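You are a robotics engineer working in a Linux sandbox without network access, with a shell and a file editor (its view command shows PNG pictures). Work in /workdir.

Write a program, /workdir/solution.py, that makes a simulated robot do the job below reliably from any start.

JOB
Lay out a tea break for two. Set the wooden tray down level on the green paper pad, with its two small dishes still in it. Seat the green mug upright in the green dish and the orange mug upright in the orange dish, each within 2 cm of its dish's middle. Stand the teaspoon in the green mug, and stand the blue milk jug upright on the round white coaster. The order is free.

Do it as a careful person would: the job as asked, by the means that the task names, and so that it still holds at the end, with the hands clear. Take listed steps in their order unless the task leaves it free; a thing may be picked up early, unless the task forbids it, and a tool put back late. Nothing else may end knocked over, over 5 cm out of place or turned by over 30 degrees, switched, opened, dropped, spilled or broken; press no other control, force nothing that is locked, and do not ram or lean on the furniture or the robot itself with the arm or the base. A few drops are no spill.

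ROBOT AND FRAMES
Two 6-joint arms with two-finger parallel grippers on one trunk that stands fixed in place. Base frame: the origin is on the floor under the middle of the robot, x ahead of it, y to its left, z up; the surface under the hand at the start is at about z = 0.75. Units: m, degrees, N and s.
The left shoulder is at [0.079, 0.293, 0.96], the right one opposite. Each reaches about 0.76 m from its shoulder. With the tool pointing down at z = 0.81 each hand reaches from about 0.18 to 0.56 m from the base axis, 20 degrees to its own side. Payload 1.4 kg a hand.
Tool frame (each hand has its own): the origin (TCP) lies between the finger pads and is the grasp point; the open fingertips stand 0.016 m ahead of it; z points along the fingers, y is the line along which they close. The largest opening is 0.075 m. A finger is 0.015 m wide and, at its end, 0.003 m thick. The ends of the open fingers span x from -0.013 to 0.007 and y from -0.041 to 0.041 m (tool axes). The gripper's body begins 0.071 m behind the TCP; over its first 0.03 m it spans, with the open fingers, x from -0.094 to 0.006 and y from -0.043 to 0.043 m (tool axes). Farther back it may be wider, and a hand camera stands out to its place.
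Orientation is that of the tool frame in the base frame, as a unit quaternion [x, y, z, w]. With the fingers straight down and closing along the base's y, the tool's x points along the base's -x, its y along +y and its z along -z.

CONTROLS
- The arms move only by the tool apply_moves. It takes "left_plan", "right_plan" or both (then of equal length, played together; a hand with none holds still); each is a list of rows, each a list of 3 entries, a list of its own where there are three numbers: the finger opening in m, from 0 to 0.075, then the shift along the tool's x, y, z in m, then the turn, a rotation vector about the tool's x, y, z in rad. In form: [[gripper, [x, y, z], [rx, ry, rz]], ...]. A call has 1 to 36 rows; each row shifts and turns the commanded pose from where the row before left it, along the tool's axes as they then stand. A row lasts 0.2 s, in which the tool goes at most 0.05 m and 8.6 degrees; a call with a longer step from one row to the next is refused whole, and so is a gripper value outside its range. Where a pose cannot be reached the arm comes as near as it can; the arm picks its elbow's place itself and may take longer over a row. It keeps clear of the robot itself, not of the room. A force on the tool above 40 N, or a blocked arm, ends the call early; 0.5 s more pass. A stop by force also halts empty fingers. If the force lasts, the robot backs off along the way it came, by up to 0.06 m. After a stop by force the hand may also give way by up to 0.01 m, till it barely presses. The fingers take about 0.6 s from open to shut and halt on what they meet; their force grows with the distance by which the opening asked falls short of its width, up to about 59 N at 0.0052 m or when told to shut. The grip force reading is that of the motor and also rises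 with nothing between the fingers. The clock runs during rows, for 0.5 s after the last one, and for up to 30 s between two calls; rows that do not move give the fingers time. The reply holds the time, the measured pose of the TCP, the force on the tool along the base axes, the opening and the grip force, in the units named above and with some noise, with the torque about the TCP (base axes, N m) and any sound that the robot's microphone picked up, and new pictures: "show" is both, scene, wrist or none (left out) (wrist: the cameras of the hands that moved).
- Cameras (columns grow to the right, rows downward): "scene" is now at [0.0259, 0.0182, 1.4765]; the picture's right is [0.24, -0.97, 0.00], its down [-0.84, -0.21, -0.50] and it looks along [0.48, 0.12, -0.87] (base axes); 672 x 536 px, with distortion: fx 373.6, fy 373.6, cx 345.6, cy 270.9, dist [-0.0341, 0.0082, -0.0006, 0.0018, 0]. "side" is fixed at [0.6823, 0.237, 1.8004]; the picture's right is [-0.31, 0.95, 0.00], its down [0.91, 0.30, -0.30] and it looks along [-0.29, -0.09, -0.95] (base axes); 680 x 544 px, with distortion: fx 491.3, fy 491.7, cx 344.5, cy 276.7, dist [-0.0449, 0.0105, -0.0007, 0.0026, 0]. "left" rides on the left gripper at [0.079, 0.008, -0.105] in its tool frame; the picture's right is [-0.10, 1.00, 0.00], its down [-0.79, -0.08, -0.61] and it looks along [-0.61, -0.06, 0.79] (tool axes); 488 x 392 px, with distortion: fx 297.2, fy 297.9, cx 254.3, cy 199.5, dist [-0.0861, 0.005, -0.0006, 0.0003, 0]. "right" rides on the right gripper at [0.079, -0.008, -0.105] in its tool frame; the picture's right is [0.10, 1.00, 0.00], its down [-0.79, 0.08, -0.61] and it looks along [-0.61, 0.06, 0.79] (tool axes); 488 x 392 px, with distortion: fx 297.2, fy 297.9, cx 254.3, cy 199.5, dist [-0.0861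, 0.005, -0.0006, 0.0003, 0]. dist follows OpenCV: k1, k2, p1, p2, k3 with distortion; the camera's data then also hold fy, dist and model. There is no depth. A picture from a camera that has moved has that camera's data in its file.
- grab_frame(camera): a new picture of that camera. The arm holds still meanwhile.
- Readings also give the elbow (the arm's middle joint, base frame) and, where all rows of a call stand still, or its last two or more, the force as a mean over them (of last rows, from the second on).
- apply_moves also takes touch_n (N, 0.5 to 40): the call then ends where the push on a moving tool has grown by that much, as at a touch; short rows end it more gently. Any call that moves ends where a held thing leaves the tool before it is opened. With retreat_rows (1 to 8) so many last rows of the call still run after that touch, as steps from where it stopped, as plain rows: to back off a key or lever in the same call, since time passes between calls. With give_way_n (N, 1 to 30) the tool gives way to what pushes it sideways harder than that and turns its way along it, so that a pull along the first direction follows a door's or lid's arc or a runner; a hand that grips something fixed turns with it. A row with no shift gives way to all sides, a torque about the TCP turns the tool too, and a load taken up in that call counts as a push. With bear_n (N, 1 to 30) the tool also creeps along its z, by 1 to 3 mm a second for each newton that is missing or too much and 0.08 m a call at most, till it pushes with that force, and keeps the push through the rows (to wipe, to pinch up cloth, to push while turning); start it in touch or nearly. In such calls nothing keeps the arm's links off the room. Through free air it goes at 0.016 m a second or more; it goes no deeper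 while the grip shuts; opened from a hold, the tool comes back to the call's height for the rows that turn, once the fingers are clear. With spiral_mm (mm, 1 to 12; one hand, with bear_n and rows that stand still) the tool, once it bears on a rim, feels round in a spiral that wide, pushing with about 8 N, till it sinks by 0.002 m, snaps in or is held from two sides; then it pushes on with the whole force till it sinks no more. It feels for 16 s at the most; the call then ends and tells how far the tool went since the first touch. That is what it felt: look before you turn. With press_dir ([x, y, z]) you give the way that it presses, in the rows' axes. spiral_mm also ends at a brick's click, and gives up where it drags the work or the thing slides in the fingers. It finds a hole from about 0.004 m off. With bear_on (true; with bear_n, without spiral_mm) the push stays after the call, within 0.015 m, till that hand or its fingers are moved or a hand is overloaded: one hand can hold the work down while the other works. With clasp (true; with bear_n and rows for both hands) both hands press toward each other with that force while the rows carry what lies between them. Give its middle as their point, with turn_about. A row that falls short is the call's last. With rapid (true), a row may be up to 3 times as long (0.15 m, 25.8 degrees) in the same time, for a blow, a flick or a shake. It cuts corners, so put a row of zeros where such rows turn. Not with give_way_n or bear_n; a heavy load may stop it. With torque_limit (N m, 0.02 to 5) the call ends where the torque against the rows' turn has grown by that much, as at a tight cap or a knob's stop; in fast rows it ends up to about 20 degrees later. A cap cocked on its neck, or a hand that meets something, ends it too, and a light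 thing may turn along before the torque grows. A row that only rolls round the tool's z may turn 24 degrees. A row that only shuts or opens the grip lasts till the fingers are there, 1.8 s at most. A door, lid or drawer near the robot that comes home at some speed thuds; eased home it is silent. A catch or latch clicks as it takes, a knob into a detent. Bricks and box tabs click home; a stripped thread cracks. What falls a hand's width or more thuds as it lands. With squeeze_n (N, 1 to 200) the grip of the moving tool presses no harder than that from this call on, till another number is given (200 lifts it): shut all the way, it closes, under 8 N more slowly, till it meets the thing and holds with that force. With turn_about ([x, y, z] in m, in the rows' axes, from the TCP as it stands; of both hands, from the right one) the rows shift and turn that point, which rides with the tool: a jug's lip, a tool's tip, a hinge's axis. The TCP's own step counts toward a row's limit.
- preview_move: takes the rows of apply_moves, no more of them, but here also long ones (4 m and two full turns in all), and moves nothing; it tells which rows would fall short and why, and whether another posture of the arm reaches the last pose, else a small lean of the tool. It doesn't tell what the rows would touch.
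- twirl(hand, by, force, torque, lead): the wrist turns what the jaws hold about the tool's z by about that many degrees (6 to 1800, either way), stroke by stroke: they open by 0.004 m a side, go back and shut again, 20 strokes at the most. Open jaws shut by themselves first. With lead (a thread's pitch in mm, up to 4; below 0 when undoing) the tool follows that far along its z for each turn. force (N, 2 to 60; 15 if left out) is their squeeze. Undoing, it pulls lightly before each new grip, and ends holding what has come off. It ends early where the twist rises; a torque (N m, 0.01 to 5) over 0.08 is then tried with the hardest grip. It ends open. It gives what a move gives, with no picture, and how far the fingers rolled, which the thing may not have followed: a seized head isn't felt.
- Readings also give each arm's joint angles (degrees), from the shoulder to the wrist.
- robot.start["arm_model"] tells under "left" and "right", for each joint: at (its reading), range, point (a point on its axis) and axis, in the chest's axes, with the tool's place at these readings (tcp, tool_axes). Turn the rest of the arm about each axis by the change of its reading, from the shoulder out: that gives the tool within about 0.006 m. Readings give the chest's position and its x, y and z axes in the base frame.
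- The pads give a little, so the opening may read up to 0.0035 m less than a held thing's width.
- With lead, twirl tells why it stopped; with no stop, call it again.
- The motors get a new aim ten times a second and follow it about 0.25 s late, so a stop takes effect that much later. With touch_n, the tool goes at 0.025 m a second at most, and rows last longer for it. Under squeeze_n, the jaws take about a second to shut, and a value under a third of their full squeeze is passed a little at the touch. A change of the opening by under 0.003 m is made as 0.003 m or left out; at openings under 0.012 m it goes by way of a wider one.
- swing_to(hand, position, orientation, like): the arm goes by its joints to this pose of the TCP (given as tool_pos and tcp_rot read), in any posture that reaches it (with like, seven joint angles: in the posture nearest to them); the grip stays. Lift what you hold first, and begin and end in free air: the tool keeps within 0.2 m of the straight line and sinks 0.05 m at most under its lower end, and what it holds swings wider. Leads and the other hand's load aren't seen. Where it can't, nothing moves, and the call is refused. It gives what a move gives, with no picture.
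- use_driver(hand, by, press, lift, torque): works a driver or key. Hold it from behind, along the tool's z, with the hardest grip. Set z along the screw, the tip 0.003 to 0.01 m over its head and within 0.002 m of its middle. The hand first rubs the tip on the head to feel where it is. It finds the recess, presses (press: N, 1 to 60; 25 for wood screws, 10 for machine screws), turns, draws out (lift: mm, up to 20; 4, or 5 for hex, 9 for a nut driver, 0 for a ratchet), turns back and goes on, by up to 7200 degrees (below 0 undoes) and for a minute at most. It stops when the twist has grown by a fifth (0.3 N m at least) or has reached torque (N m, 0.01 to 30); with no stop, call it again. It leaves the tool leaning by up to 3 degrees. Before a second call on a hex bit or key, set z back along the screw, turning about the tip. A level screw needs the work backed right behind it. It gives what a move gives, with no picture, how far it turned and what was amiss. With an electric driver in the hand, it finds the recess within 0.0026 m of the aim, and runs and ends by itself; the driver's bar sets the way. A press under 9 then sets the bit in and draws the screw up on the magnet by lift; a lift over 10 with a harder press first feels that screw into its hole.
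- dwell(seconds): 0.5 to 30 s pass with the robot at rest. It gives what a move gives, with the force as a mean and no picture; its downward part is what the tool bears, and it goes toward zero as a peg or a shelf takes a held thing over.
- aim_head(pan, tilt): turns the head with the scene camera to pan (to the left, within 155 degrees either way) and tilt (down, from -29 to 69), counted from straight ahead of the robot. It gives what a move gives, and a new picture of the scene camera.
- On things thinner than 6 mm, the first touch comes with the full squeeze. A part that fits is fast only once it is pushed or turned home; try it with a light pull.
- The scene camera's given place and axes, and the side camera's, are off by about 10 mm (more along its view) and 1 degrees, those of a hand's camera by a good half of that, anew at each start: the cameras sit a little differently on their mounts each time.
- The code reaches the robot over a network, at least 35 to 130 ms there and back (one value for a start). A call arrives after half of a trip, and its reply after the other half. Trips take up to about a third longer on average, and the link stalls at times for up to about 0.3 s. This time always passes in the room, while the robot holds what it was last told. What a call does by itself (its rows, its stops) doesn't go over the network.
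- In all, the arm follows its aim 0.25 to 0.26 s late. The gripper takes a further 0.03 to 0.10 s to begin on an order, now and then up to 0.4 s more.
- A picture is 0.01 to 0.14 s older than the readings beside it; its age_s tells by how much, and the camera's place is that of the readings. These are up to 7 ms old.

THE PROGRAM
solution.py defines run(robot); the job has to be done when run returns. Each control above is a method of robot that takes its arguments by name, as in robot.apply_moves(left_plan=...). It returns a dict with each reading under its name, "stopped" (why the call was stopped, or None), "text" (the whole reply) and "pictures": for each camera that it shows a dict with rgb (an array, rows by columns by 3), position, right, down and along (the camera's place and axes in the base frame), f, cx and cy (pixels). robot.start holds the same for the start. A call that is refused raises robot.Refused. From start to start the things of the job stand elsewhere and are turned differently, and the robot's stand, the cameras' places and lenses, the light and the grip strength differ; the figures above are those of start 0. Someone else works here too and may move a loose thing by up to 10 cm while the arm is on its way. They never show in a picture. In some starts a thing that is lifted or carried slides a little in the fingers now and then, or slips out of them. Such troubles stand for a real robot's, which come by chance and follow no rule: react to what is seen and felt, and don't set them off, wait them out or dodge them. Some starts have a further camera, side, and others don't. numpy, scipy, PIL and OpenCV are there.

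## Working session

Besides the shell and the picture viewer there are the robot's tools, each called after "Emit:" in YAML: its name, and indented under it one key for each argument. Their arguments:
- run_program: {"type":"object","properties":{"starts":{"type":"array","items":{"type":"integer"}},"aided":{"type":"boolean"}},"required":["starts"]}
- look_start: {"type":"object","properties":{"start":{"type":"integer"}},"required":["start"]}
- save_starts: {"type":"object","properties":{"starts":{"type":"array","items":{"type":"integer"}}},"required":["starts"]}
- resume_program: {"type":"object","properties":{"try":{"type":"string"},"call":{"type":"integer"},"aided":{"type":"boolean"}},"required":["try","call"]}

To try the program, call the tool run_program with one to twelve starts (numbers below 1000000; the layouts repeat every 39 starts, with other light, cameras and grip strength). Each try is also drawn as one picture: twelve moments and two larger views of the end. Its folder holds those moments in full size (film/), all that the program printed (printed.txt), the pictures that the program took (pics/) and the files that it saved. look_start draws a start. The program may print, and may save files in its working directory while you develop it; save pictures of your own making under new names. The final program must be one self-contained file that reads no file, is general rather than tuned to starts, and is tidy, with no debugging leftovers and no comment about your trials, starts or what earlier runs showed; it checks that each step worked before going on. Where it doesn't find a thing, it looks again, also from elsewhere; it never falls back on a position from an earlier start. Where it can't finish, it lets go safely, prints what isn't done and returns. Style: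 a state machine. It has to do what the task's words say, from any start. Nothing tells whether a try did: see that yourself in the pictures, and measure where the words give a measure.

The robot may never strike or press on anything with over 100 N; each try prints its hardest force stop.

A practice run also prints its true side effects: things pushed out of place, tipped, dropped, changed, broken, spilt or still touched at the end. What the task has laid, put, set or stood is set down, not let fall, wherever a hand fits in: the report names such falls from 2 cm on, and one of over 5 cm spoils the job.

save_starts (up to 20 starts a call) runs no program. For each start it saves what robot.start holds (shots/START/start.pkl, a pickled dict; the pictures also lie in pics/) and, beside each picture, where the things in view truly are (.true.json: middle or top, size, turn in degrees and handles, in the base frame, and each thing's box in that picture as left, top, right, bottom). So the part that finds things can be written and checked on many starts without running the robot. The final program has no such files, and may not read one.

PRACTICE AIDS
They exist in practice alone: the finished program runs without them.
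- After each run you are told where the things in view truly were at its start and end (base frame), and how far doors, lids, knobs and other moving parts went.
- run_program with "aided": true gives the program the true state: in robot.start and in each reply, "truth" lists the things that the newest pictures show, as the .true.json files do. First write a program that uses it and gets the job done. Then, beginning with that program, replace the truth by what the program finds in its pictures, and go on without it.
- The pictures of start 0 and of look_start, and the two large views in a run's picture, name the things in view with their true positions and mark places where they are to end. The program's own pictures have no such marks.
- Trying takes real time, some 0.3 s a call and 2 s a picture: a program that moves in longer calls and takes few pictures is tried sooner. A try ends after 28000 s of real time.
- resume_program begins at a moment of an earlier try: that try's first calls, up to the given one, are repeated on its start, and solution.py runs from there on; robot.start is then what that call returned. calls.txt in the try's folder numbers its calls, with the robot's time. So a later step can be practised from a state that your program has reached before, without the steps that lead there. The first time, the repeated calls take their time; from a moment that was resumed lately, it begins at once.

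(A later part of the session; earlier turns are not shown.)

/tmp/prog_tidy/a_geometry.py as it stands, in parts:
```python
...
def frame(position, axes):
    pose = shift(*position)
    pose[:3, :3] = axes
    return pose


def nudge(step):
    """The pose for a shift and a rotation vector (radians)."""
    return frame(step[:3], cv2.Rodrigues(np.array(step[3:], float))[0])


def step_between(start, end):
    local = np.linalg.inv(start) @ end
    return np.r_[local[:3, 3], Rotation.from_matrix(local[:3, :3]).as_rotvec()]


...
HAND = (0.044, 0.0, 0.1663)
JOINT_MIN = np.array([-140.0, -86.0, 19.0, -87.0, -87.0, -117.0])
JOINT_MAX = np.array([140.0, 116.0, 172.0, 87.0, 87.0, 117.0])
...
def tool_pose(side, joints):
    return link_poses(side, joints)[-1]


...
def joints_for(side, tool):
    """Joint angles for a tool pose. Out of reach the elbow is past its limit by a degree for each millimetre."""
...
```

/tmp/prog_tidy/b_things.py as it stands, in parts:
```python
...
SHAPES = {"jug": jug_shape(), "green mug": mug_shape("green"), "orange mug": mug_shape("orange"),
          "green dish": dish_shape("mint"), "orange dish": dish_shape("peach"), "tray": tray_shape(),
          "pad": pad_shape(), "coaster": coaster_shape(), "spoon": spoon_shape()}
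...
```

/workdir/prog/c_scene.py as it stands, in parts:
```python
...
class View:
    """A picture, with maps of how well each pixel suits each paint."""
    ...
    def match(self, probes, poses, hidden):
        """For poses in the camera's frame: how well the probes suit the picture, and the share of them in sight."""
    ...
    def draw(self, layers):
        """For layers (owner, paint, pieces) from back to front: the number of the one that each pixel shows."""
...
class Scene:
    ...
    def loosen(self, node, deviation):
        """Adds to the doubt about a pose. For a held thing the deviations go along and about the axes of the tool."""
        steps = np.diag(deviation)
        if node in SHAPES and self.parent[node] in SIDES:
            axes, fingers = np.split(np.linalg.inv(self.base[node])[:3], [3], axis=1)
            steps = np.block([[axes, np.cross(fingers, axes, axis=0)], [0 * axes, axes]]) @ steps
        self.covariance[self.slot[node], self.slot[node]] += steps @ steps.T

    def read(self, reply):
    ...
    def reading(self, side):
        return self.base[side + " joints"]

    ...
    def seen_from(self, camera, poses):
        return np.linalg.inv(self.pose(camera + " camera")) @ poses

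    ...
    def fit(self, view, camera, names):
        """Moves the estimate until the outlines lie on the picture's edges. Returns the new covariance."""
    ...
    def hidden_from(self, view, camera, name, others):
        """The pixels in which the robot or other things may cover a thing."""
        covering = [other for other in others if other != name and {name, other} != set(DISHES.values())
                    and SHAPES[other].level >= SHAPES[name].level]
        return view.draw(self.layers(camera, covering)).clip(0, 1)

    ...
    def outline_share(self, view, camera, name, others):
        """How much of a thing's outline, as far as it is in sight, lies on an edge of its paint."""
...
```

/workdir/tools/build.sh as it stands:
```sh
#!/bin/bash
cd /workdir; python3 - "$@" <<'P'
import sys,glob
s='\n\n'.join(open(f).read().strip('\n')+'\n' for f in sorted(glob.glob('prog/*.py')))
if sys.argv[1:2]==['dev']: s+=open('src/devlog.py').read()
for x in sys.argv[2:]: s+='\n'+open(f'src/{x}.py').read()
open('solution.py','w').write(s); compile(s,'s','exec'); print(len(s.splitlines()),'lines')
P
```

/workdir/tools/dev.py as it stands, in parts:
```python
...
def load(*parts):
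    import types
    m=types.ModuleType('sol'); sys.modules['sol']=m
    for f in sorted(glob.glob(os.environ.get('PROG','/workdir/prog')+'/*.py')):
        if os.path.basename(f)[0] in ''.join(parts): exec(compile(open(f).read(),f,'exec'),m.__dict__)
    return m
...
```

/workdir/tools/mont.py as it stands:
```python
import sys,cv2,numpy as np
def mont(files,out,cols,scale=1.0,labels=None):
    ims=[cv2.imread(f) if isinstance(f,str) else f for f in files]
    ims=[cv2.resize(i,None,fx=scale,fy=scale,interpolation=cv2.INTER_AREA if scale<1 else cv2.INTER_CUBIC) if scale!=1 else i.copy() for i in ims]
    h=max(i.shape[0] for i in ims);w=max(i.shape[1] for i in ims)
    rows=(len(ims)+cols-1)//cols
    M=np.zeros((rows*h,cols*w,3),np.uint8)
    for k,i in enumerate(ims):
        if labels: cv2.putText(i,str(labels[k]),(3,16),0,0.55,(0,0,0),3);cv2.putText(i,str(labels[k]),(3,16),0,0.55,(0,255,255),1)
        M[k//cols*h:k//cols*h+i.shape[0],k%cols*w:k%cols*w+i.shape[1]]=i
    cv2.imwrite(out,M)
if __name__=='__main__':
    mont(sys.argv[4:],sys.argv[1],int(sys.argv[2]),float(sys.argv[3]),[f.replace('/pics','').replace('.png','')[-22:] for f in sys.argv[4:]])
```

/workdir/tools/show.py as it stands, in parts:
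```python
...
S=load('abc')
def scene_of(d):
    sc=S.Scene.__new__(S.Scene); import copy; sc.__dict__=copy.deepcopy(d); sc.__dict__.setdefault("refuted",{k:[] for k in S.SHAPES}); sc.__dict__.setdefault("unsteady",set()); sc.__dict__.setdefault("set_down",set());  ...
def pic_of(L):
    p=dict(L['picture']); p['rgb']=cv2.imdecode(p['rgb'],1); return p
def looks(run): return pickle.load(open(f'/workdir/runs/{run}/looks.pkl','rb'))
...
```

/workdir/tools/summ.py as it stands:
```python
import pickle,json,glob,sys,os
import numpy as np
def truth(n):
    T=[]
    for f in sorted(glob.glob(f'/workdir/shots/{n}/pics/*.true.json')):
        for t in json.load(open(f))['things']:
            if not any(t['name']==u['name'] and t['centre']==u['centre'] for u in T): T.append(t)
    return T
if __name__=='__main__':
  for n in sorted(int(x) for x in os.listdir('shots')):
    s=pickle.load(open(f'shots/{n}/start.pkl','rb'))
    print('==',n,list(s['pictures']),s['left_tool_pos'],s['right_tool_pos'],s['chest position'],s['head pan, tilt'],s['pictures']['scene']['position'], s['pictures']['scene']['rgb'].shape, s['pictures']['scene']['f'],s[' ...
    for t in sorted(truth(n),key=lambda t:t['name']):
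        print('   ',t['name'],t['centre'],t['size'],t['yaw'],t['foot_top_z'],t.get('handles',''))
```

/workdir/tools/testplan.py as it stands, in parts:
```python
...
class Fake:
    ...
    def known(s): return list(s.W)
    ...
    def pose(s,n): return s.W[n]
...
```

```bash
cd /workdir && cat > /tmp/look30.py <<'E'
import sys; sys.path.insert(0,'/workdir/tools')
from show import *
np.set_printoptions(precision=1,suppress=True,linewidth=200)
LK=looks('023_start30')
for i in (63,64,65,67,69,95,97,99,101,103,105,106):
    L=LK[i]; sc=scene_of(L['before']); p=pic_of(L)
    if L['camera']=='scene': continue
    given=S.View(p).given_pose; mine=sc.reading('right')@sc.base['right camera']
    tool=given@np.linalg.inv(sc.base['right camera'])
    print(i,'picture vs last reading',S.step_between(mine,given)*[1e3,1e3,1e3,57,57,57],S.joints_for('right',tool),sc.joints['right'],p.get('age_s'))
E
OMP_NUM_THREADS=1 python3 /tmp/look30.py
```

```text
64 picture vs last reading [-0.6  1.5  0.9  0.1  0.  -0.1] [ -4.9  61.3  38.4  81.7  -7.7 103.8] [ -4.7  61.6  37.8  81.9  -7.6 104.1] 0.049
65 picture vs last reading [-0.4  1.3  0.7  0.1  0.  -0.1] [ -3.9  63.1  40.5  79.   -3.7 105.7] [ -3.7  63.2  40.2  79.1  -3.5 106. ] 0.03
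67 picture vs last reading [-0.5  1.4  0.9  0.1  0.  -0. ] [ -4.1  65.   22.4  86.4  -3.4 105.5] [ -3.9  66.4  19.6  87.9  -3.3 105.7] 0.038
69 picture vs last reading [ 0.1  0.3  0.   0.1  0.2 -0. ] [28.6 27.  92.3 66.1 -1.9 -9.5] [28.5 26.9 92.4 66.  -1.8 -9.4] 0.024
95 picture vs last reading [-0.6  2.1 -0.7  0.2  0.2  0. ] [ -8.8  64.8  23.6  88.3 -12.5 101. ] [ -8.6  65.7  22.   89.1 -12.4 101.3] 0.029
97 picture vs last reading [-0.3  1.   0.4  0.2  0.   0. ] [-1.6 57.5 31.1 80.4  9.7 35.4] [-1.5 56.8 32.6 79.6  9.9 35.5] 0.031
99 picture vs last reading [ 0.3  2.  -1.2 -0.2 -0.1 -0.2] [ -1.3  60.7  26.3  85.1 -14.3 -37.1] [ -1.4  60.6  27.   84.7 -14.2 -37.1] 0.023
101 picture vs last reading [ 0.8  0.4  0.6  0.1  0.1 -0.1] [   5.2   63.4   22.9   85.2    8.6 -107.5] [   5.1   65.3   18.7   87.2    8.5 -107.4] 0.049
103 picture vs last reading [-0.8  0.8  0.4  0.1  0.1  0. ] [-0.3 64.6 18.8 90.1 13.8 50.3] [-0.2 64.6 19.  90.1 14.  50.5] 0.047
105 picture vs last reading [-0.2  0.4  0.1  0.1  0.1 -0. ] [ 1.1 38.2 67.5 49.6 -5.5 -5.2] [ 1.1 38.  67.9 49.3 -5.5 -5.2] 0.029
106 picture vs last reading [-0.2  0.6 -0.2  0.1  0.   0. ] [ 1.6 45.8 68.2 40.6 -5.5 -4.5] [ 1.7 45.7 68.4 40.4 -5.4 -4.4] 0.028
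```

```bash
cd /workdir && cat > /tmp/look30b.py <<'E'
import sys; sys.path.insert(0,'/workdir/tools')
from show import *
import copy
np.set_printoptions(precision=1,suppress=True,linewidth=200)
LK=looks('023_start30'); ims=[]
for i in (95,97,99,101,103):
    L=LK[i]; p=pic_of(L); base=scene_of(L['before'])
    view=S.View(p,np.median(base.casts['right'],0))
    names=[n for n in base.known() if n not in base.missing]
    res=[]
    for j in (1,2,3):
      for d in np.arange(-24,25,3):
        sc=copy.deepcopy(base); sc.mean[sc.slot['right joints']][j]+=np.radians(d)
        s=sum(view.match(S.SHAPES[n].probes,sc.seen_from('right',sc.pose(n)[None]),sc.hidden_from(view,'right',n,names))[0][0] for n in ('orange mug','coaster'))
        res.append((s,j,d))
    res.sort(reverse=True); print(i,[(round(s,2),j,int(d)) for s,j,d in res[:5]])
    _,j,d=res[0]; sc=copy.deepcopy(base); m0=sc.mean.copy(); sc.mean[sc.slot['right joints']][j]+=np.radians(d)
    sc.loosen('right joints',np.radians([0.1,5,5,5,0.1,0.1]))
    sc.fit(view,'right',names); sc.fit(view,'right',names)
    print('   J',sc.joints['right'],'delta',np.degrees((sc.mean-m0)[sc.slot['right joints']]),'tool',S.step_between(base.pose('right'),sc.pose('right'))*[1e3,1e3,1e3,57,57,57],(sc.pose('right')-base.pose('right'))[:3,3]*1e3, sc.outline_share(view,'right','orange mug',names))
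    ims.append(cv2.resize(draw(S,sc,p,'right',1),(488,392)))
mont(ims,'out/m2.png',3,1,[str(i) for i in range(5)])
E
OMP_NUM_THREADS=1 python3 /tmp/look30b.py
```

```text
95 [(np.float64(1.78), 2, -15), (np.float64(0.9), 1, 24), (np.float64(0.84), 2, 24), (np.float64(0.83), 1, -15), (np.float64(0.81), 1, 21)]
   J [ -8.6  65.7  22.   89.1 -12.4 101.3] delta [ -0.1  -0.6 -13.8   0.    0.   -0. ] tool [ 17.   36.5 -71.8 -14.3   2.1  -2.6] [27.8 -4.4 77.3] 0.8347826086956521
97 [(np.float64(1.34), 3, -6), (np.float64(1.2), 2, -24), (np.float64(1.2), 1, 24), (np.float64(1.2), 1, -24), (np.float64(1.12), 1, 21)]
   J [-1.5 56.8 32.6 79.6  9.9 35.5] delta [-0.  -3.6  2.3 -3.9 -0.  -0. ] tool [-16.1   5.  -18.4  -3.   -4.4   1.2] [10.4 -0.3 22.7] 0.8888888888888888
99 [(np.float64(1.27), 1, -18), (np.float64(1.2), 2, -24), (np.float64(1.2), 1, 24), (np.float64(1.2), 1, 21), (np.float64(1.2), 1, -21)]
   J [ -1.4  60.6  27.   84.7 -14.2 -37.1] delta [-0.  -6.6  1.6 -6.   0.  -0. ] tool [-32.2 -15.  -47.5   7.3  -7.9  -2.1] [22.9 -0.5 54.7] 0.8913043478260869
101 [(np.float64(1.89), 2, -12), (np.float64(1.23), 1, -15), (np.float64(1.11), 1, -12), (np.float64(0.83), 3, -9), (np.float64(0.81), 1, -18)]
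   J [   5.1   65.3   18.7   87.2    8.5 -107.4] delta [  0.   -0.2 -11.6  -0.    0.   -0. ] tool [ 22.5 -29.3 -58.7  11.1   4.3   1.9] [19.8  2.7 66.4] 0.8508771929824561
103 [(np.float64(1.5), 2, -15), (np.float64(1.2), 1, 24), (np.float64(1.2), 1, 21), (np.float64(1.03), 2, -24), (np.float64(0.95), 2, -18)]
   J [-0.2 64.6 19.  90.1 14.  50.5] delta [ -0.   -0.1 -16.    0.3  -0.   -0. ] tool [-45.3  21.3 -66.8 -11.1  -9.6   4.2] [31.7  1.5 77.2] 0.873015873015873
```

```bash
cd /workdir && cat > solution.py <<'E'
import cv2, numpy as np
def run(robot):
    ims=[]
    def g(c):
        r=robot.grab_frame(camera=c); p=r['pictures'][c]; print(c,p.get('age_s'),np.round(p['position'],4)); ims.append(cv2.resize(p['rgb'][...,::-1],(488,392)))
    g('right'); g('right'); g('scene')
    r=robot.dwell(seconds=2); print(r['right_tool_pos'],r['right_joint angles'],r['right_wrist_force'])
    g('right'); g('scene')
    r=robot.apply_moves(right_plan=[[0.04,[0,0,0.002],[0,0,0]]]*5+[[0.04,[0,0,0],[0,0,0]]]*3); print(r['right_tool_pos'],r['right_joint angles'],r['right_wrist_force'])
    g('right'); g('scene')
    r=robot.dwell(seconds=2); print(r['right_tool_pos'],r['right_joint angles'],r['right_wrist_force'])
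    g('right')
    cv2.imwrite('probe.png',np.vstack([np.hstack(ims[:4]),np.hstack(ims[4:])]))
E
ls runs/023_start30; sed -n 226,231p runs/023_start30/calls.txt | cut -c1-150
```

```text
calls.txt
film
film.png
log.pkl
looks.pkl
notes.txt
pics
printed.txt
solution.py
226 417.2 s apply_moves
227 418.3 s aim_head
228 422.6 s apply_moves
229 422.6 s grab_frame
230 424.8 s apply_moves
231 426.0 s apply_moves
```

Emit:
resume_program:
  try: "023_start30"
  call: 228

```text
start 30: the program ran to its end; ended at 430 s after 11 calls; force stops 0; side effects: none; picture: runs/024_start30/film.png
truly, at the start (base frame, m): finished work tray middle [0.46, -0.389, 0.765], turned -135.0 degrees; paper pad middle [0.286, -0.21, 0.753], turned 135.0 degrees; mug middle [0.409, -0.03, 0.797], turned -135.0 degrees; clay trinket dish middle [0.48, -0.347, 0.764], turned -135.0 degrees; mug middle [0.207, -0.449, 0.797], turned -135.0 degrees; clay trinket dish middle [0.439, -0.431, 0.764], turned -135.0 degrees; teaspoon middle [0.286, -0.549, 0.757], turned -30.0 degrees; milk jug middle [0.611, 0.037, 0.8], turned -113.0 degrees; coaster blank middle [0.74, -0.366, 0.752], turned 60.0 degrees
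truly, at the end (base frame, m): finished work tray middle [0.28, -0.208, 0.772], turned -135.0 degrees; paper pad middle [0.286, -0.21, 0.753], turned 135.0 degrees; mug middle [0.3, -0.158, 0.827], turned 97.0 degrees; clay trinket dish middle [0.3, -0.171, 0.771], turned -127.0 degrees; mug middle [0.61, -0.314, 0.797], turned -66.0 degrees; clay trinket dish middle [0.26, -0.252, 0.771], turned -142.0 degrees; teaspoon middle [0.286, -0.549, 0.757], turned -30.0 degrees; milk jug middle [0.611, 0.037, 0.8], turned -113.0 degrees; coaster blank middle [0.74, -0.366, 0.752], turned 60.0 degrees
right 0.042 [ 0.5987 -0.2483  1.0327]
right 0.036 [ 0.5987 -0.2481  1.0338]
scene 0.017 [ 0.0245 -0.039   1.4831]
[0.5943, -0.3023, 0.9203] [-8.6, 65.1, 0.0, 21.4, 88.5, 77.6, 101.3] [7.8, -0.5, -0.2]
right 0.036 [ 0.5996 -0.248   1.0401]
scene 0.027 [ 0.0245 -0.039   1.4831]
[0.5967, -0.3018, 0.9236] [-8.5, 61.1, 0.0, 28.8, 83.4, 77.6, 101.5] [-10.2, 1.3, -1.7]
right 0.034 [ 0.5984 -0.247   1.0439]
scene 0.049 [ 0.0245 -0.039   1.4831]
[0.5976, -0.3017, 0.9246] [-8.5, 61.1, 0.0, 28.6, 83.4, 77.6, 101.5] [-9.8, 1.0, -2.5]
right 0.045 [ 0.5985 -0.2469  1.0442]
```

View /workdir/runs/024_start30/probe.png

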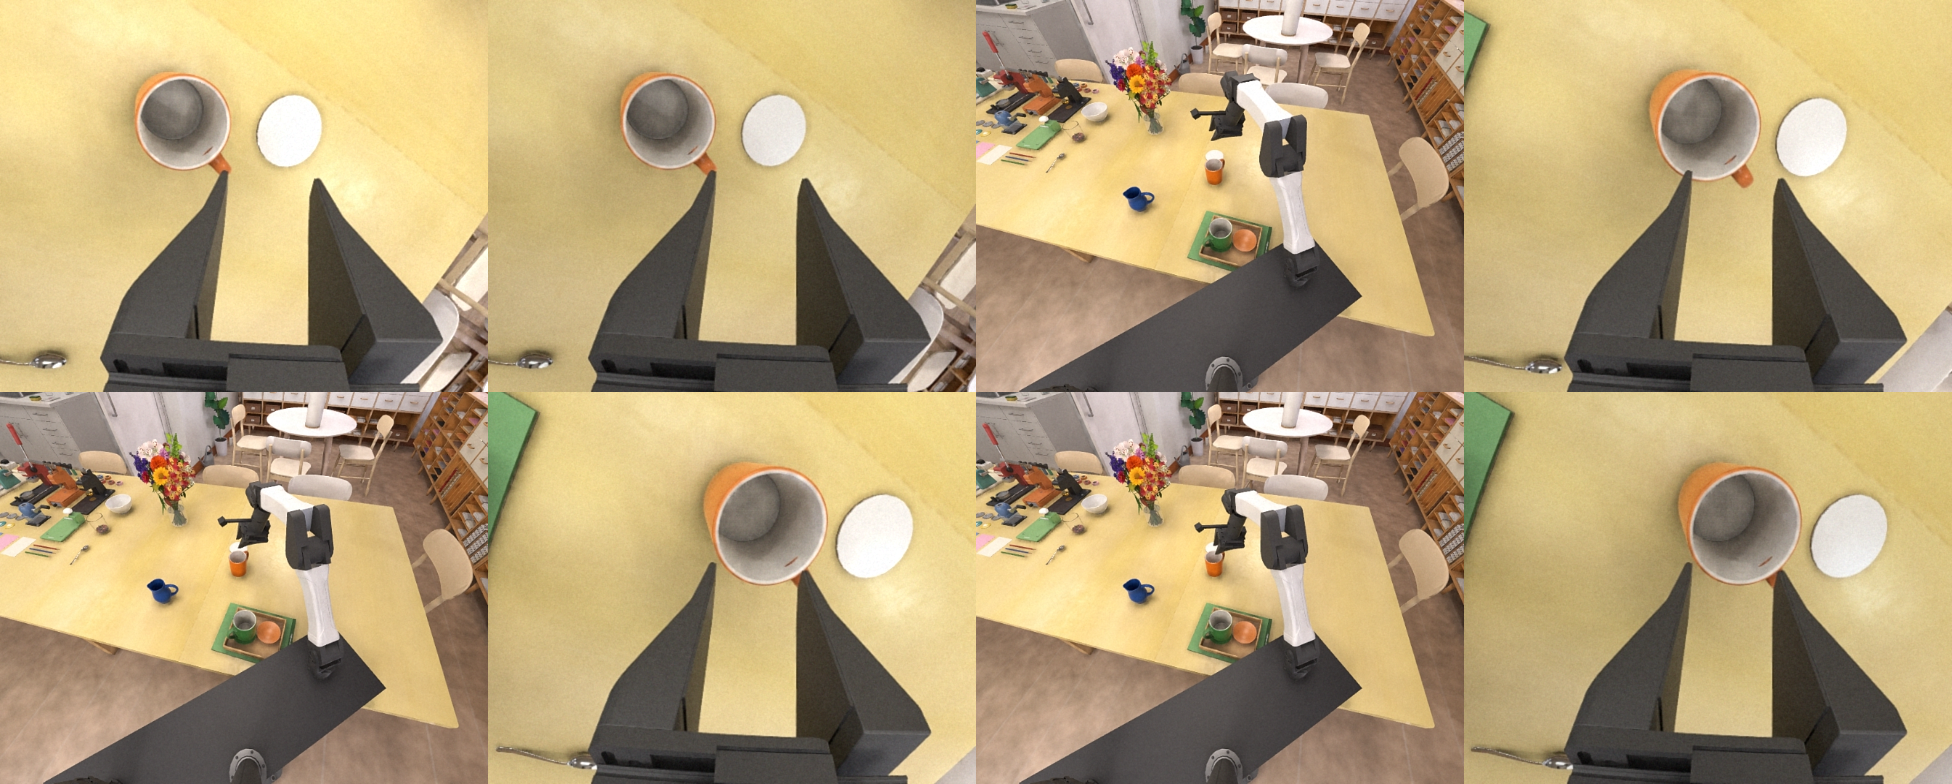

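```bash
cd /workdir && cat > /tmp/way30.py <<'E'
import sys; sys.path.insert(0,'/workdir/tools')
from dev import *
S=load('a')
from scipy.spatial.transform import Rotation
np.set_printoptions(precision=0,suppress=True,linewidth=220)
LOG=pickle.load(open('/workdir/runs/023_start30/log.pkl','rb'))
for j in LOG[0]['reply']['arm_model']['right']['joints'] if isinstance(LOG[0]['reply']['arm_model']['right'],dict) and 'joints' in LOG[0]['reply']['arm_model']['right'] else [LOG[0]['reply']['arm_model']['right']]: print(j if not isinstance(j,dict) else j.get('range',j))
def rd(r): return S.frame(r['right_tool_pos'],Rotation.from_quat(r['right_tcp_rot']).as_matrix())
aim=rd(LOG[0]['reply'])
for i,e in enumerate(LOG):
    if e['call']=='apply_moves' and 'right_plan' in e['args']:
        J=[]
        for g,s,t in e['args']['right_plan']:
            aim=aim@S.nudge(np.r_[s,t]); J.append(S.joints_for('right',aim))
        J=np.array(J)
        if i in (149,160,162,228,232,233,239,244,246,257,264,276): print(i,e['reply']['stopped'] is not None); print('  sh',J[:,1]); print('  el',J[:,2]); print('  wr',J[:,3])
        if e['reply']['stopped']: aim=rd(e['reply'])
E
OMP_NUM_THREADS=1 python3 /tmp/way30.py
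```

```text
[[-148.0, 173.0], [-88.0, 118.0], [0.0, 0.0], [2.0, 175.0], [-88.0, 88.0], [2.0, 178.0], [-118.0, 118.0]]
149 False
  sh [41. 42. 44. 45. 46. 48. 49. 51. 53. 54. 56. 59. 60. 61. 61. 61. 61.]
  el [72. 70. 68. 66. 64. 61. 59. 56. 53. 49. 46. 42. 39. 37. 37. 37. 37.]
  wr [68. 69. 70. 70. 71. 72. 73. 74. 75. 76. 78. 79. 81. 81. 81. 81. 81.]
160 False
  sh [62. 61. 61. 60. 60. 60. 61. 62. 63. 64. 65. 65. 65. 65. 65.]
  el [45. 44. 43. 42. 40. 38. 34. 29. 25. 22. 20. 19. 19. 19. 19.]
  wr [74. 74. 75. 77. 78. 80. 82. 85. 87. 87. 87. 87. 87. 87. 87.]
162 False
  sh [64. 60. 56. 51. 46. 42. 37. 33. 28. 23. 19. 14.  9.  6.  4.  4.  4.  4.]
  el [21. 25. 31. 36. 42. 47. 53. 58. 63. 69. 74. 80. 85. 89. 91. 91. 91. 91.]
  wr [87. 87. 86. 85. 84. 84. 83. 83. 82. 81. 81. 80. 80. 80. 79. 79. 79. 79.]
228 False
  sh [ 9. 12. 17. 22. 27. 32. 37. 41. 46. 51. 55. 59. 62. 63. 63. 63. 63.]
  el [86. 82. 76. 71. 65. 59. 53. 48. 42. 37. 32. 27. 24. 23. 23. 23. 23.]
  wr [82. 83. 83. 84. 85. 86. 87. 87. 87. 87. 87. 87. 87. 87. 87. 87. 87.]
232 False
  sh [65. 65. 64. 63. 62. 61. 61. 59. 58. 58. 57. 57. 57. 57.]
  el [22. 22. 22. 21. 20. 19. 19. 19. 19. 19. 19. 19. 19. 19.]
  wr [87. 87. 87. 88. 88. 88. 87. 87. 87. 87. 87. 87. 87. 87.]
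233 True
  sh [56. 52. 47. 41. 35. 30. 26. 22. 18. 15. 12.  9.  6.  5.  4.  4.  4.  4.]
  el [22. 28. 36. 45. 53. 60. 65. 70. 75. 79. 82. 85. 88. 90. 91. 91. 91. 91.]
  wr [86. 84. 81. 80. 80. 80. 81. 82. 82. 82. 81. 81. 80. 79. 79. 79. 79. 79.]
239 False
  sh [ 4.  5.  7.  9. 12. 17. 21. 27. 33. 40. 45. 51. 54. 56. 56. 56. 56.]
  el [91. 92. 92. 91. 89. 86. 82. 76. 68. 60. 51. 43. 37. 34. 34. 34. 34.]
  wr [78. 76. 74. 71. 69. 68. 67. 67. 68. 70. 72. 75. 78. 79. 79. 79. 79.]
244 False
  sh [54. 51. 47. 43. 38. 34. 29. 25. 20. 15. 10.  6.  5.  5.  5.  5.]
  el [21. 25. 31. 36. 43. 49. 55. 62. 68. 75. 83. 88. 90. 90. 90. 90.]
  wr [87. 86. 86. 85. 84. 84. 83. 82. 82. 81. 80. 80. 80. 80. 80. 80.]
246 False
  sh [ 4.  5.  6.  7.  9. 11. 14. 18. 22. 26. 31. 36. 42. 48. 53. 56. 58. 58. 58. 58.]
  el [91. 92. 93. 93. 92. 90. 88. 86. 82. 77. 71. 64. 56. 48. 39. 34. 31. 31. 31. 31.]
  wr [79. 77. 75. 73. 71. 70. 68. 67. 66. 67. 68. 69. 72. 75. 78. 81. 82. 82. 82. 82.]
257 False
  sh [ 6.  8. 10. 13. 15. 18. 20. 22. 25. 27. 30. 32. 35. 37. 40. 42. 45. 47. 50. 52. 55. 57. 60. 62. 64. 65. 65. 65. 65.]
  el [89. 87. 84. 81. 78. 75. 72. 69. 66. 63. 60. 57. 54. 51. 48. 45. 42. 39. 37. 34. 31. 28. 25. 22. 20. 19. 19. 19. 19.]
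  wr [80. 81. 81. 82. 82. 83. 83. 83. 84. 84. 85. 85. 86. 86. 87. 87. 87. 87. 87. 87. 87. 87. 87. 87. 87. 87. 87. 87. 87.]
264 False
  sh [ 7. 11. 17. 23. 28. 33. 38. 43. 48. 53. 57. 60. 62. 62. 62. 62.]
  el [87. 82. 76. 69. 63. 57. 51. 45. 39. 34. 28. 25. 23. 23. 23. 23.]
  wr [80. 81. 82. 82. 83. 84. 85. 85. 86. 86. 87. 87. 87. 87. 87. 87.]
276 False
  sh [ 4.  3.  3.  5.  7.  9. 13. 17. 22. 27. 32. 36. 39. 39. 39. 39.]
  el [91. 93. 96. 97. 97. 95. 94. 91. 87. 83. 76. 72. 69. 69. 69. 69.]
  wr [78. 76. 72. 68. 64. 60. 57. 54. 51. 49. 48. 48. 48. 48. 48. 48.]
```

```bash
cd /workdir && cat prog/a_geometry.py > solution.py && cat >> solution.py <<'E'

def run(robot):
    r=robot.start
    def rd(r): return frame(r['right_tool_pos'],Rotation.from_quat(r['right_tcp_rot']).as_matrix())
    r=robot.dwell(seconds=0.5)
    st={'aim':tool_pose('right',np.array([-52,6.7,88.,81,-3.5,-1.4]))}
    st['aim']=rd(r)
    def move(J1,n,rest=3):
        J0=joints_for('right',st['aim']); c=n
        sp=np.minimum(np.minimum(np.arange(1,c+1),np.arange(c,0,-1))/3,1); t=np.cumsum(np.r_[sp,np.zeros(rest)])/sp.sum()
        P=list(tool_pose('right',J0+(np.array(J1)-J0)*t[:,None]))
        for k in range(0,len(P),36):
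            Q=[st['aim']]+P[k:k+36]
            rows=[[0.04,s[:3].tolist(),s[3:].tolist()] for s in map(step_between,Q,Q[1:])]
            r=robot.apply_moves(right_plan=rows); st['aim']=Q[-1]
            if r['stopped']: print('STOP'); st['aim']=rd(r); break
        return r
    def blob():
        p=robot.grab_frame(camera='right')['pictures']['right']; im=p['rgb'].astype(float)
        m=(im[...,0]>1.5*im[...,1])&(im[...,0]>90)&(im[...,0]>2.5*im[...,2]); m[250:]=0
        y,x=np.nonzero(m); return (np.percentile(x,2),np.percentile(y,2)),np.round(np.array(p['position'])*1000)
    park=[-52,5,90,80,-3,-1]
    for name,J,n in (('fast23',[-8.6,63,23,87,-12,101],15),('slow23',[-8.6,63,23,87,-12,101],30),('fast23 wr75',[-8.6,63,23,75,-12,101],15),('fast35',[-8.6,55,35,82,-12,101],15),('fast45',[-8.6,50,45,76,-12,101],15),('fast60',[-8.6,42,60,66,-12,101],15)):
        r=move(J,n); a=blob(); r2=robot.dwell(seconds=6); b=blob()
        print(name,a,b,np.round(r['right_joint angles']),np.round(r2['right_joint angles']))
        move(park,24); robot.dwell(seconds=4)
E
```

```text
(no output)
```

Emit:
resume_program:
  try: "023_start30"
  call: 227

```text
start 30: the program ran to its end; ended at 551 s after 37 calls; force stops 0; side effects: none; picture: runs/025_start30/film.png
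truly, at the start (base frame, m): finished work tray middle [0.46, -0.389, 0.765], turned -135.0 degrees; paper pad middle [0.286, -0.21, 0.753], turned 135.0 degrees; mug middle [0.409, -0.03, 0.797], turned -135.0 degrees; clay trinket dish middle [0.48, -0.347, 0.764], turned -135.0 degrees; mug middle [0.207, -0.449, 0.797], turned -135.0 degrees; clay trinket dish middle [0.439, -0.431, 0.764], turned -135.0 degrees; teaspoon middle [0.286, -0.549, 0.757], turned -30.0 degrees; milk jug middle [0.611, 0.037, 0.8], turned -113.0 degrees; coaster blank middle [0.74, -0.366, 0.752], turned 60.0 degrees
truly, at the end (base frame, m): finished work tray middle [0.28, -0.208, 0.772], turned -135.0 degrees; paper pad middle [0.286, -0.21, 0.753], turned 135.0 degrees; mug middle [0.3, -0.158, 0.827], turned 97.0 degrees; clay trinket dish middle [0.3, -0.171, 0.771], turned -127.0 degrees; mug middle [0.61, -0.314, 0.797], turned -66.0 degrees; clay trinket dish middle [0.26, -0.252, 0.771], turned -142.0 degrees; teaspoon middle [0.286, -0.549, 0.757], turned -30.0 degrees; milk jug middle [0.611, 0.037, 0.8], turned -113.0 degrees; coaster blank middle [0.74, -0.366, 0.752], turned 60.0 degrees
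fast23 ((np.float64(129.0), np.float64(68.0)), array([ 599., -251., 1038.])) ((np.float64(240.0), np.float64(67.0)), array([ 600., -251., 1041.])) [ -9.  66.   0.  19.  90.  78. 101.] [ -9.  66.   0.  19.  89.  78. 101.]
STOP
slow23 ((np.float64(122.0), np.float64(58.0)), array([ 598., -253., 1046.])) ((np.float64(231.0), np.float64(56.0)), array([ 598., -252., 1045.])) [ -9.  64.   0.  20.  88.  79. 100.] [ -9.  64.   0.  21.  88.  79. 100.]
STOP
fast23 wr75 ((np.float64(9.0), np.float64(63.0)), array([ 620., -256., 1033.])) ((np.float64(95.0), np.float64(62.0)), array([ 619., -256., 1062.])) [ -9.  69.   0.  16.  80.  79. 100.] [ -9.  66.   0.  16.  79.  79. 100.]
fast35 ((np.float64(183.0), np.float64(65.0)), array([ 582., -247., 1088.])) ((np.float64(195.0), np.float64(70.0)), array([ 582., -247., 1086.])) [ -9.  53.   0.  34.  81.  78. 100.] [ -9.  53.   0.  34.  81.  78. 100.]
fast45 ((np.float64(194.4), np.float64(66.0)), array([ 573., -246., 1082.])) ((np.float64(195.0), np.float64(66.0)), array([ 573., -246., 1082.])) [ -9.  47.   0.  46.  75.  78. 101.] [ -9.  47.   0.  46.  75.  78. 101.]
fast60 ((np.float64(196.0), np.float64(66.0)), array([ 556., -243., 1077.])) ((np.float64(196.0), np.float64(66.0)), array([ 556., -243., 1077.])) [ -9.  40.   0.  61.  65.  78. 101.] [ -9.  40.   0.  61.  65.  78. 101.]
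```

```bash
cd /workdir && tools/build.sh dev && cat tools/testplan.py | head -60; cat > /tmp/elb.py <<'E'
import pickle,glob,os,re,numpy as np
for d in sorted(glob.glob('/workdir/runs/0*_start*')):
    if not os.path.exists(d+'/log.pkl') or not os.path.exists(d+'/notes.txt') or int(os.path.basename(d)[:3])<12: continue
    LOG=pickle.load(open(d+'/log.pkl','rb')); st=[]
    for l in open(d+'/notes.txt'):
        m=re.match(r'(\w+) c(\d+) t\d+ (.*?) ([lr]) \[',l)
        if m: st.append((m[1],int(m[2]),m[3],'left' if m[4]=='l' else 'right'))
    out=[]
    for n,c,name,side in st:
        if n in('lift','let_go','drag'):
            while 'left_joint angles' not in LOG[c]['reply']: c-=1
            e=LOG[c]['reply'][side+'_joint angles'][3]
            if e<42: out.append('%s:%s:%d'%(n,name,e))
    low=sum(min(e['reply'][s+'_joint angles'][3] for s in('left','right'))<30 for e in LOG if e['call']=='apply_moves')
    if out or low: print(os.path.basename(d),'calls<30:',low,*out)
E
python3 /tmp/elb.py
```

```text
2007 lines
from dev import *
S=load('abd')
class Fake:
    def __init__(s,W):
        s.W=W; s.parent={k:None for k in W}; s.parent['green dish']=s.parent['orange dish']='tray'
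    def is_bare(s,p,r): return np.full(len(p),True)
    def known(s): return list(s.W)
    def mugs_in_tray(s): return []
    def pose(s,n): return s.W[n]
    def move(s,n,T):
        for k in s.W:
            if s.parent.get(k)==n: s.W[k]=T@np.linalg.inv(s.W[n])@s.W[k]
        s.W[n]=T
def ang(T):
    return 'tilt%3.0f lean%3.0f'%(180-S.tilt_of(T),np.degrees(np.arcsin(T[2,1])))
for n in (map(int,sys.argv[1:]) if sys.argv[1:] else range(39)):
    sc=Fake(true_poses(S,truth(n))); P=S.Planner(sc); out=[]; t0=time.time()
    for name in ('tray','green mug','orange mug','jug','spoon'):
        for k in range(3):
            p=P.plan(name)
            if p is None: out.append(name+' NONE'); break
            a=sc.pose(p.name)@p.grasp; b=p.goal@p.hold
            out.append('%s%s %s %.1f %d/%d>%d'%(p.name[:3],'' if p.final else '~' if p.drags else '*',p.side[0],p.cost,round(180-S.tilt_of(a)),round(np.degrees(np.arcsin(a[2,1]))),round(180-S.tilt_of(b))))
            if name=='tray': out[-1]+=' @%s'%np.round((p.grasp@S.shift(z=.016))[:2,3]*1000).astype(int)
            sc.move(p.name,p.goal)
            if p.final: break
    print(n,' | '.join(out),'%.0fs'%(time.time()-t0),flush=True)
013_start15 calls<30: 4 lift:tray:41 lift:spoon:36
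013_start7 calls<30: 4 lift:tray:28
014_start18 calls<30: 0 lift:tray:40
014_start19 calls<30: 0 lift:tray:41
014_start22 calls<30: 8 lift:tray:37
014_start23 calls<30: 1
015_start26 calls<30: 6
015_start29 calls<30: 1
015_start30 calls<30: 0 lift:tray:39
015_start33 calls<30: 2 lift:spoon:36
015_start34 calls<30: 0 lift:jug:40
015_start36 calls<30: 11 lift:spoon*:35
015_start37 calls<30: 9 let_go:jug:23
016_start0 calls<30: 4 lift:tray:28
016_start30 calls<30: 5 lift:tray:37
016_start36 calls<30: 7
016_start6 calls<30: 1
016_start9 calls<30: 3
020_start42 calls<30: 12 lift:tray:40 let_go:jug:19
020_start43 calls<30: 2
020_start47 calls<30: 1 lift:tray:38
020_start55 calls<30: 1 lift:spoon*:36
020_start69 calls<30: 8 let_go:jug:40
020_start75 calls<30: 6 let_go:green mug:30
020_start77 calls<30: 7 lift:tray:22 lift:spoon*:33
022_start1014 calls<30: 1
022_start1020 calls<30: 1 lift:tray:39
022_start1021 calls<30: 6 lift:tray:27 let_go:jug:40
022_start1023 calls<30: 0 let_go:jug:38
022_start1025 calls<30: 0 lift:spoon*:39
022_start1027 calls<30: 12 lift:tray:32 let_go:spoon:35
022_start1028 calls<30: 9
022_start1029 calls<30: 6 lift:spoon:24
022_start1031 calls<30: 4
023_start13 calls<30: 2 lift:tray:41
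023_start30 calls<30: 19 lift:tray:40
```

```bash
cd /workdir && rm -rf /tmp/prog33 && cp -r prog /tmp/prog33 && sed -i 's/JOINT_MIN = np.array(\[-140.0, -86.0, 19.0,/JOINT_MIN = np.array([-140.0, -86.0, 34.0,/' /tmp/prog33/a_geometry.py && export OMP_NUM_THREADS=1 && (python3 tools/testplan.py > /tmp/plan19.txt 2>&1 & PROG=/tmp/prog33 python3 tools/testplan.py > /tmp/plan34.txt 2>&1; wait); python3 - <<'E'
import re
A=open('/tmp/plan19.txt').read().splitlines(); B=open('/tmp/plan34.txt').read().splitlines()
def c(l): return [(m[0],m[1],float(m[2])) for m in re.findall(r'(\w{3}[*~]?) ([lr]) ([\d.]+)',l)]
for a,b in zip(A,B):
    ca,cb=c(a),c(b)
    if 'NONE' in b or [x[0] for x in ca]!=[x[0] for x in cb] or max(y[2]-x[2] for x,y in zip(ca,cb))>1.0: print('19:',a[:200]); print('34:',b[:200])
print(len(A),len(B))
E
```

```text
19: 3 tra r 4.7 45/0>45 @[-35 -97] | gre l 0.4 10/0>10 | ora r 0.3 10/0>10 | jug l 5.8 80/0>80 | spo r 1.0 30/0>55 1s
34: 3 tra r 4.9 45/0>45 @[-35 -97] | gre l 0.4 10/0>10 | ora r 0.3 10/0>10 | jug l 8.0 80/0>80 | spo r 1.0 30/0>55 1s
19: 15 tra r 1.6 35/0>35 @[-82   0] | gre l 0.3 10/0>10 | ora r 0.2 0/0>0 | jug l 0.2 50/0>50 | spo r 2.8 10/0>86 1s
34: 15 tra r 1.9 35/0>35 @[-82   0] | gre l 0.3 10/0>10 | ora r 0.2 0/0>0 | jug l 0.2 50/0>50 | spo* r 1.7 12/-6>12 | spo r 0.7 20/0>65 2s
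19: 33 tra r 4.6 40/0>40 @[-35 -97] | gre r 0.5 10/0>10 | ora r 0.3 10/0>10 | jug r 1.8 70/0>70 | spo r 4.0 20/0>87 1s
34: 33 tra r 4.6 40/0>40 @[-35 -97] | gre r 0.5 10/0>10 | ora r 0.3 10/0>10 | jug r 2.1 70/0>70 | spo* r 1.4 30/0>30 | spo r 0.7 10/0>75 2s
19: 37 tra r 2.5 45/0>45 @[-82 -12] | gre l 0.3 0/0>0 | ora r 0.2 0/0>0 | jug l 6.0 75/0>75 | spo r 0.8 30/0>55 1s
34: 37 tra r 2.9 45/0>45 @[-82 -12] | gre l 0.3 0/0>0 | ora r 0.2 0/0>0 | jug* l 8.0 50/0>50 | jug* l 7.9 50/0>50 | jug* l 7.9 50/0>50 | spo r 0.8 30/0>55 3s
39 39
```

```bash
cd /workdir && rm -rf /tmp/prog_023 && cp -r prog /tmp/prog_023 && cat tools/ed.py && grep -n "within_limits" prog/*.py tools/*.py src/*.py | cut -c1-170
```

```text
import glob
def sub(key,a,b):
    f=glob.glob(f'/workdir/prog/{key}_*.py')[0]; s=open(f).read(); assert s.count(a)==1,(f,a,s.count(a)); open(f,'w').write(s.replace(a,b))
def between(key,a,b,new):
    f=glob.glob(f'/workdir/prog/{key}_*.py')[0]; s=open(f).read(); i=s.index(a); j=s.index(b,i+1); open(f,'w').write(s[:i]+new+s[j:])
prog/a_geometry.py:151:def within_limits(joints):
prog/c_scene.py:272:        return within_limits(joints_for(side, tools @ np.linalg.inv(self.local(side))) - errors)
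prog/d_planner.py:141:    return tool_pose(side, within_limits(joints_for(side, shift(z=up) @ tool @ shift(z=-back))))
prog/d_planner.py:146:    first, last = (within_limits(joints_for(side, pose)) for pose in (start, end))
prog/d_planner.py:151:    return within_limits(joints_for(side, np.array([start @ nudge(step * t) for t in np.linspace(0, 1, count)])))
prog/d_planner.py:274:        clear = min(self.clearance(side, within_limits(joints_for(side, poses @ hold)), 0.01, name, True).min(),
prog/d_planner.py:378:        usable = (joint_room(joints) > 3) & (self.room(side, within_limits(joints), 0.01, name) > 0.015)
prog/d_planner.py:397:        room = self.room(side, within_limits(joints_for(side, raised)), gap, name)
prog/d_planner.py:416:                way = np.vstack([line(side, start, tools[0]), within_limits(joints), line(side, tools[-1], end)])
prog/d_planner.py:423:        at_ends = self.room(side, within_limits(joints_for(side, np.array([start, end]))), gap, carried).min()
```

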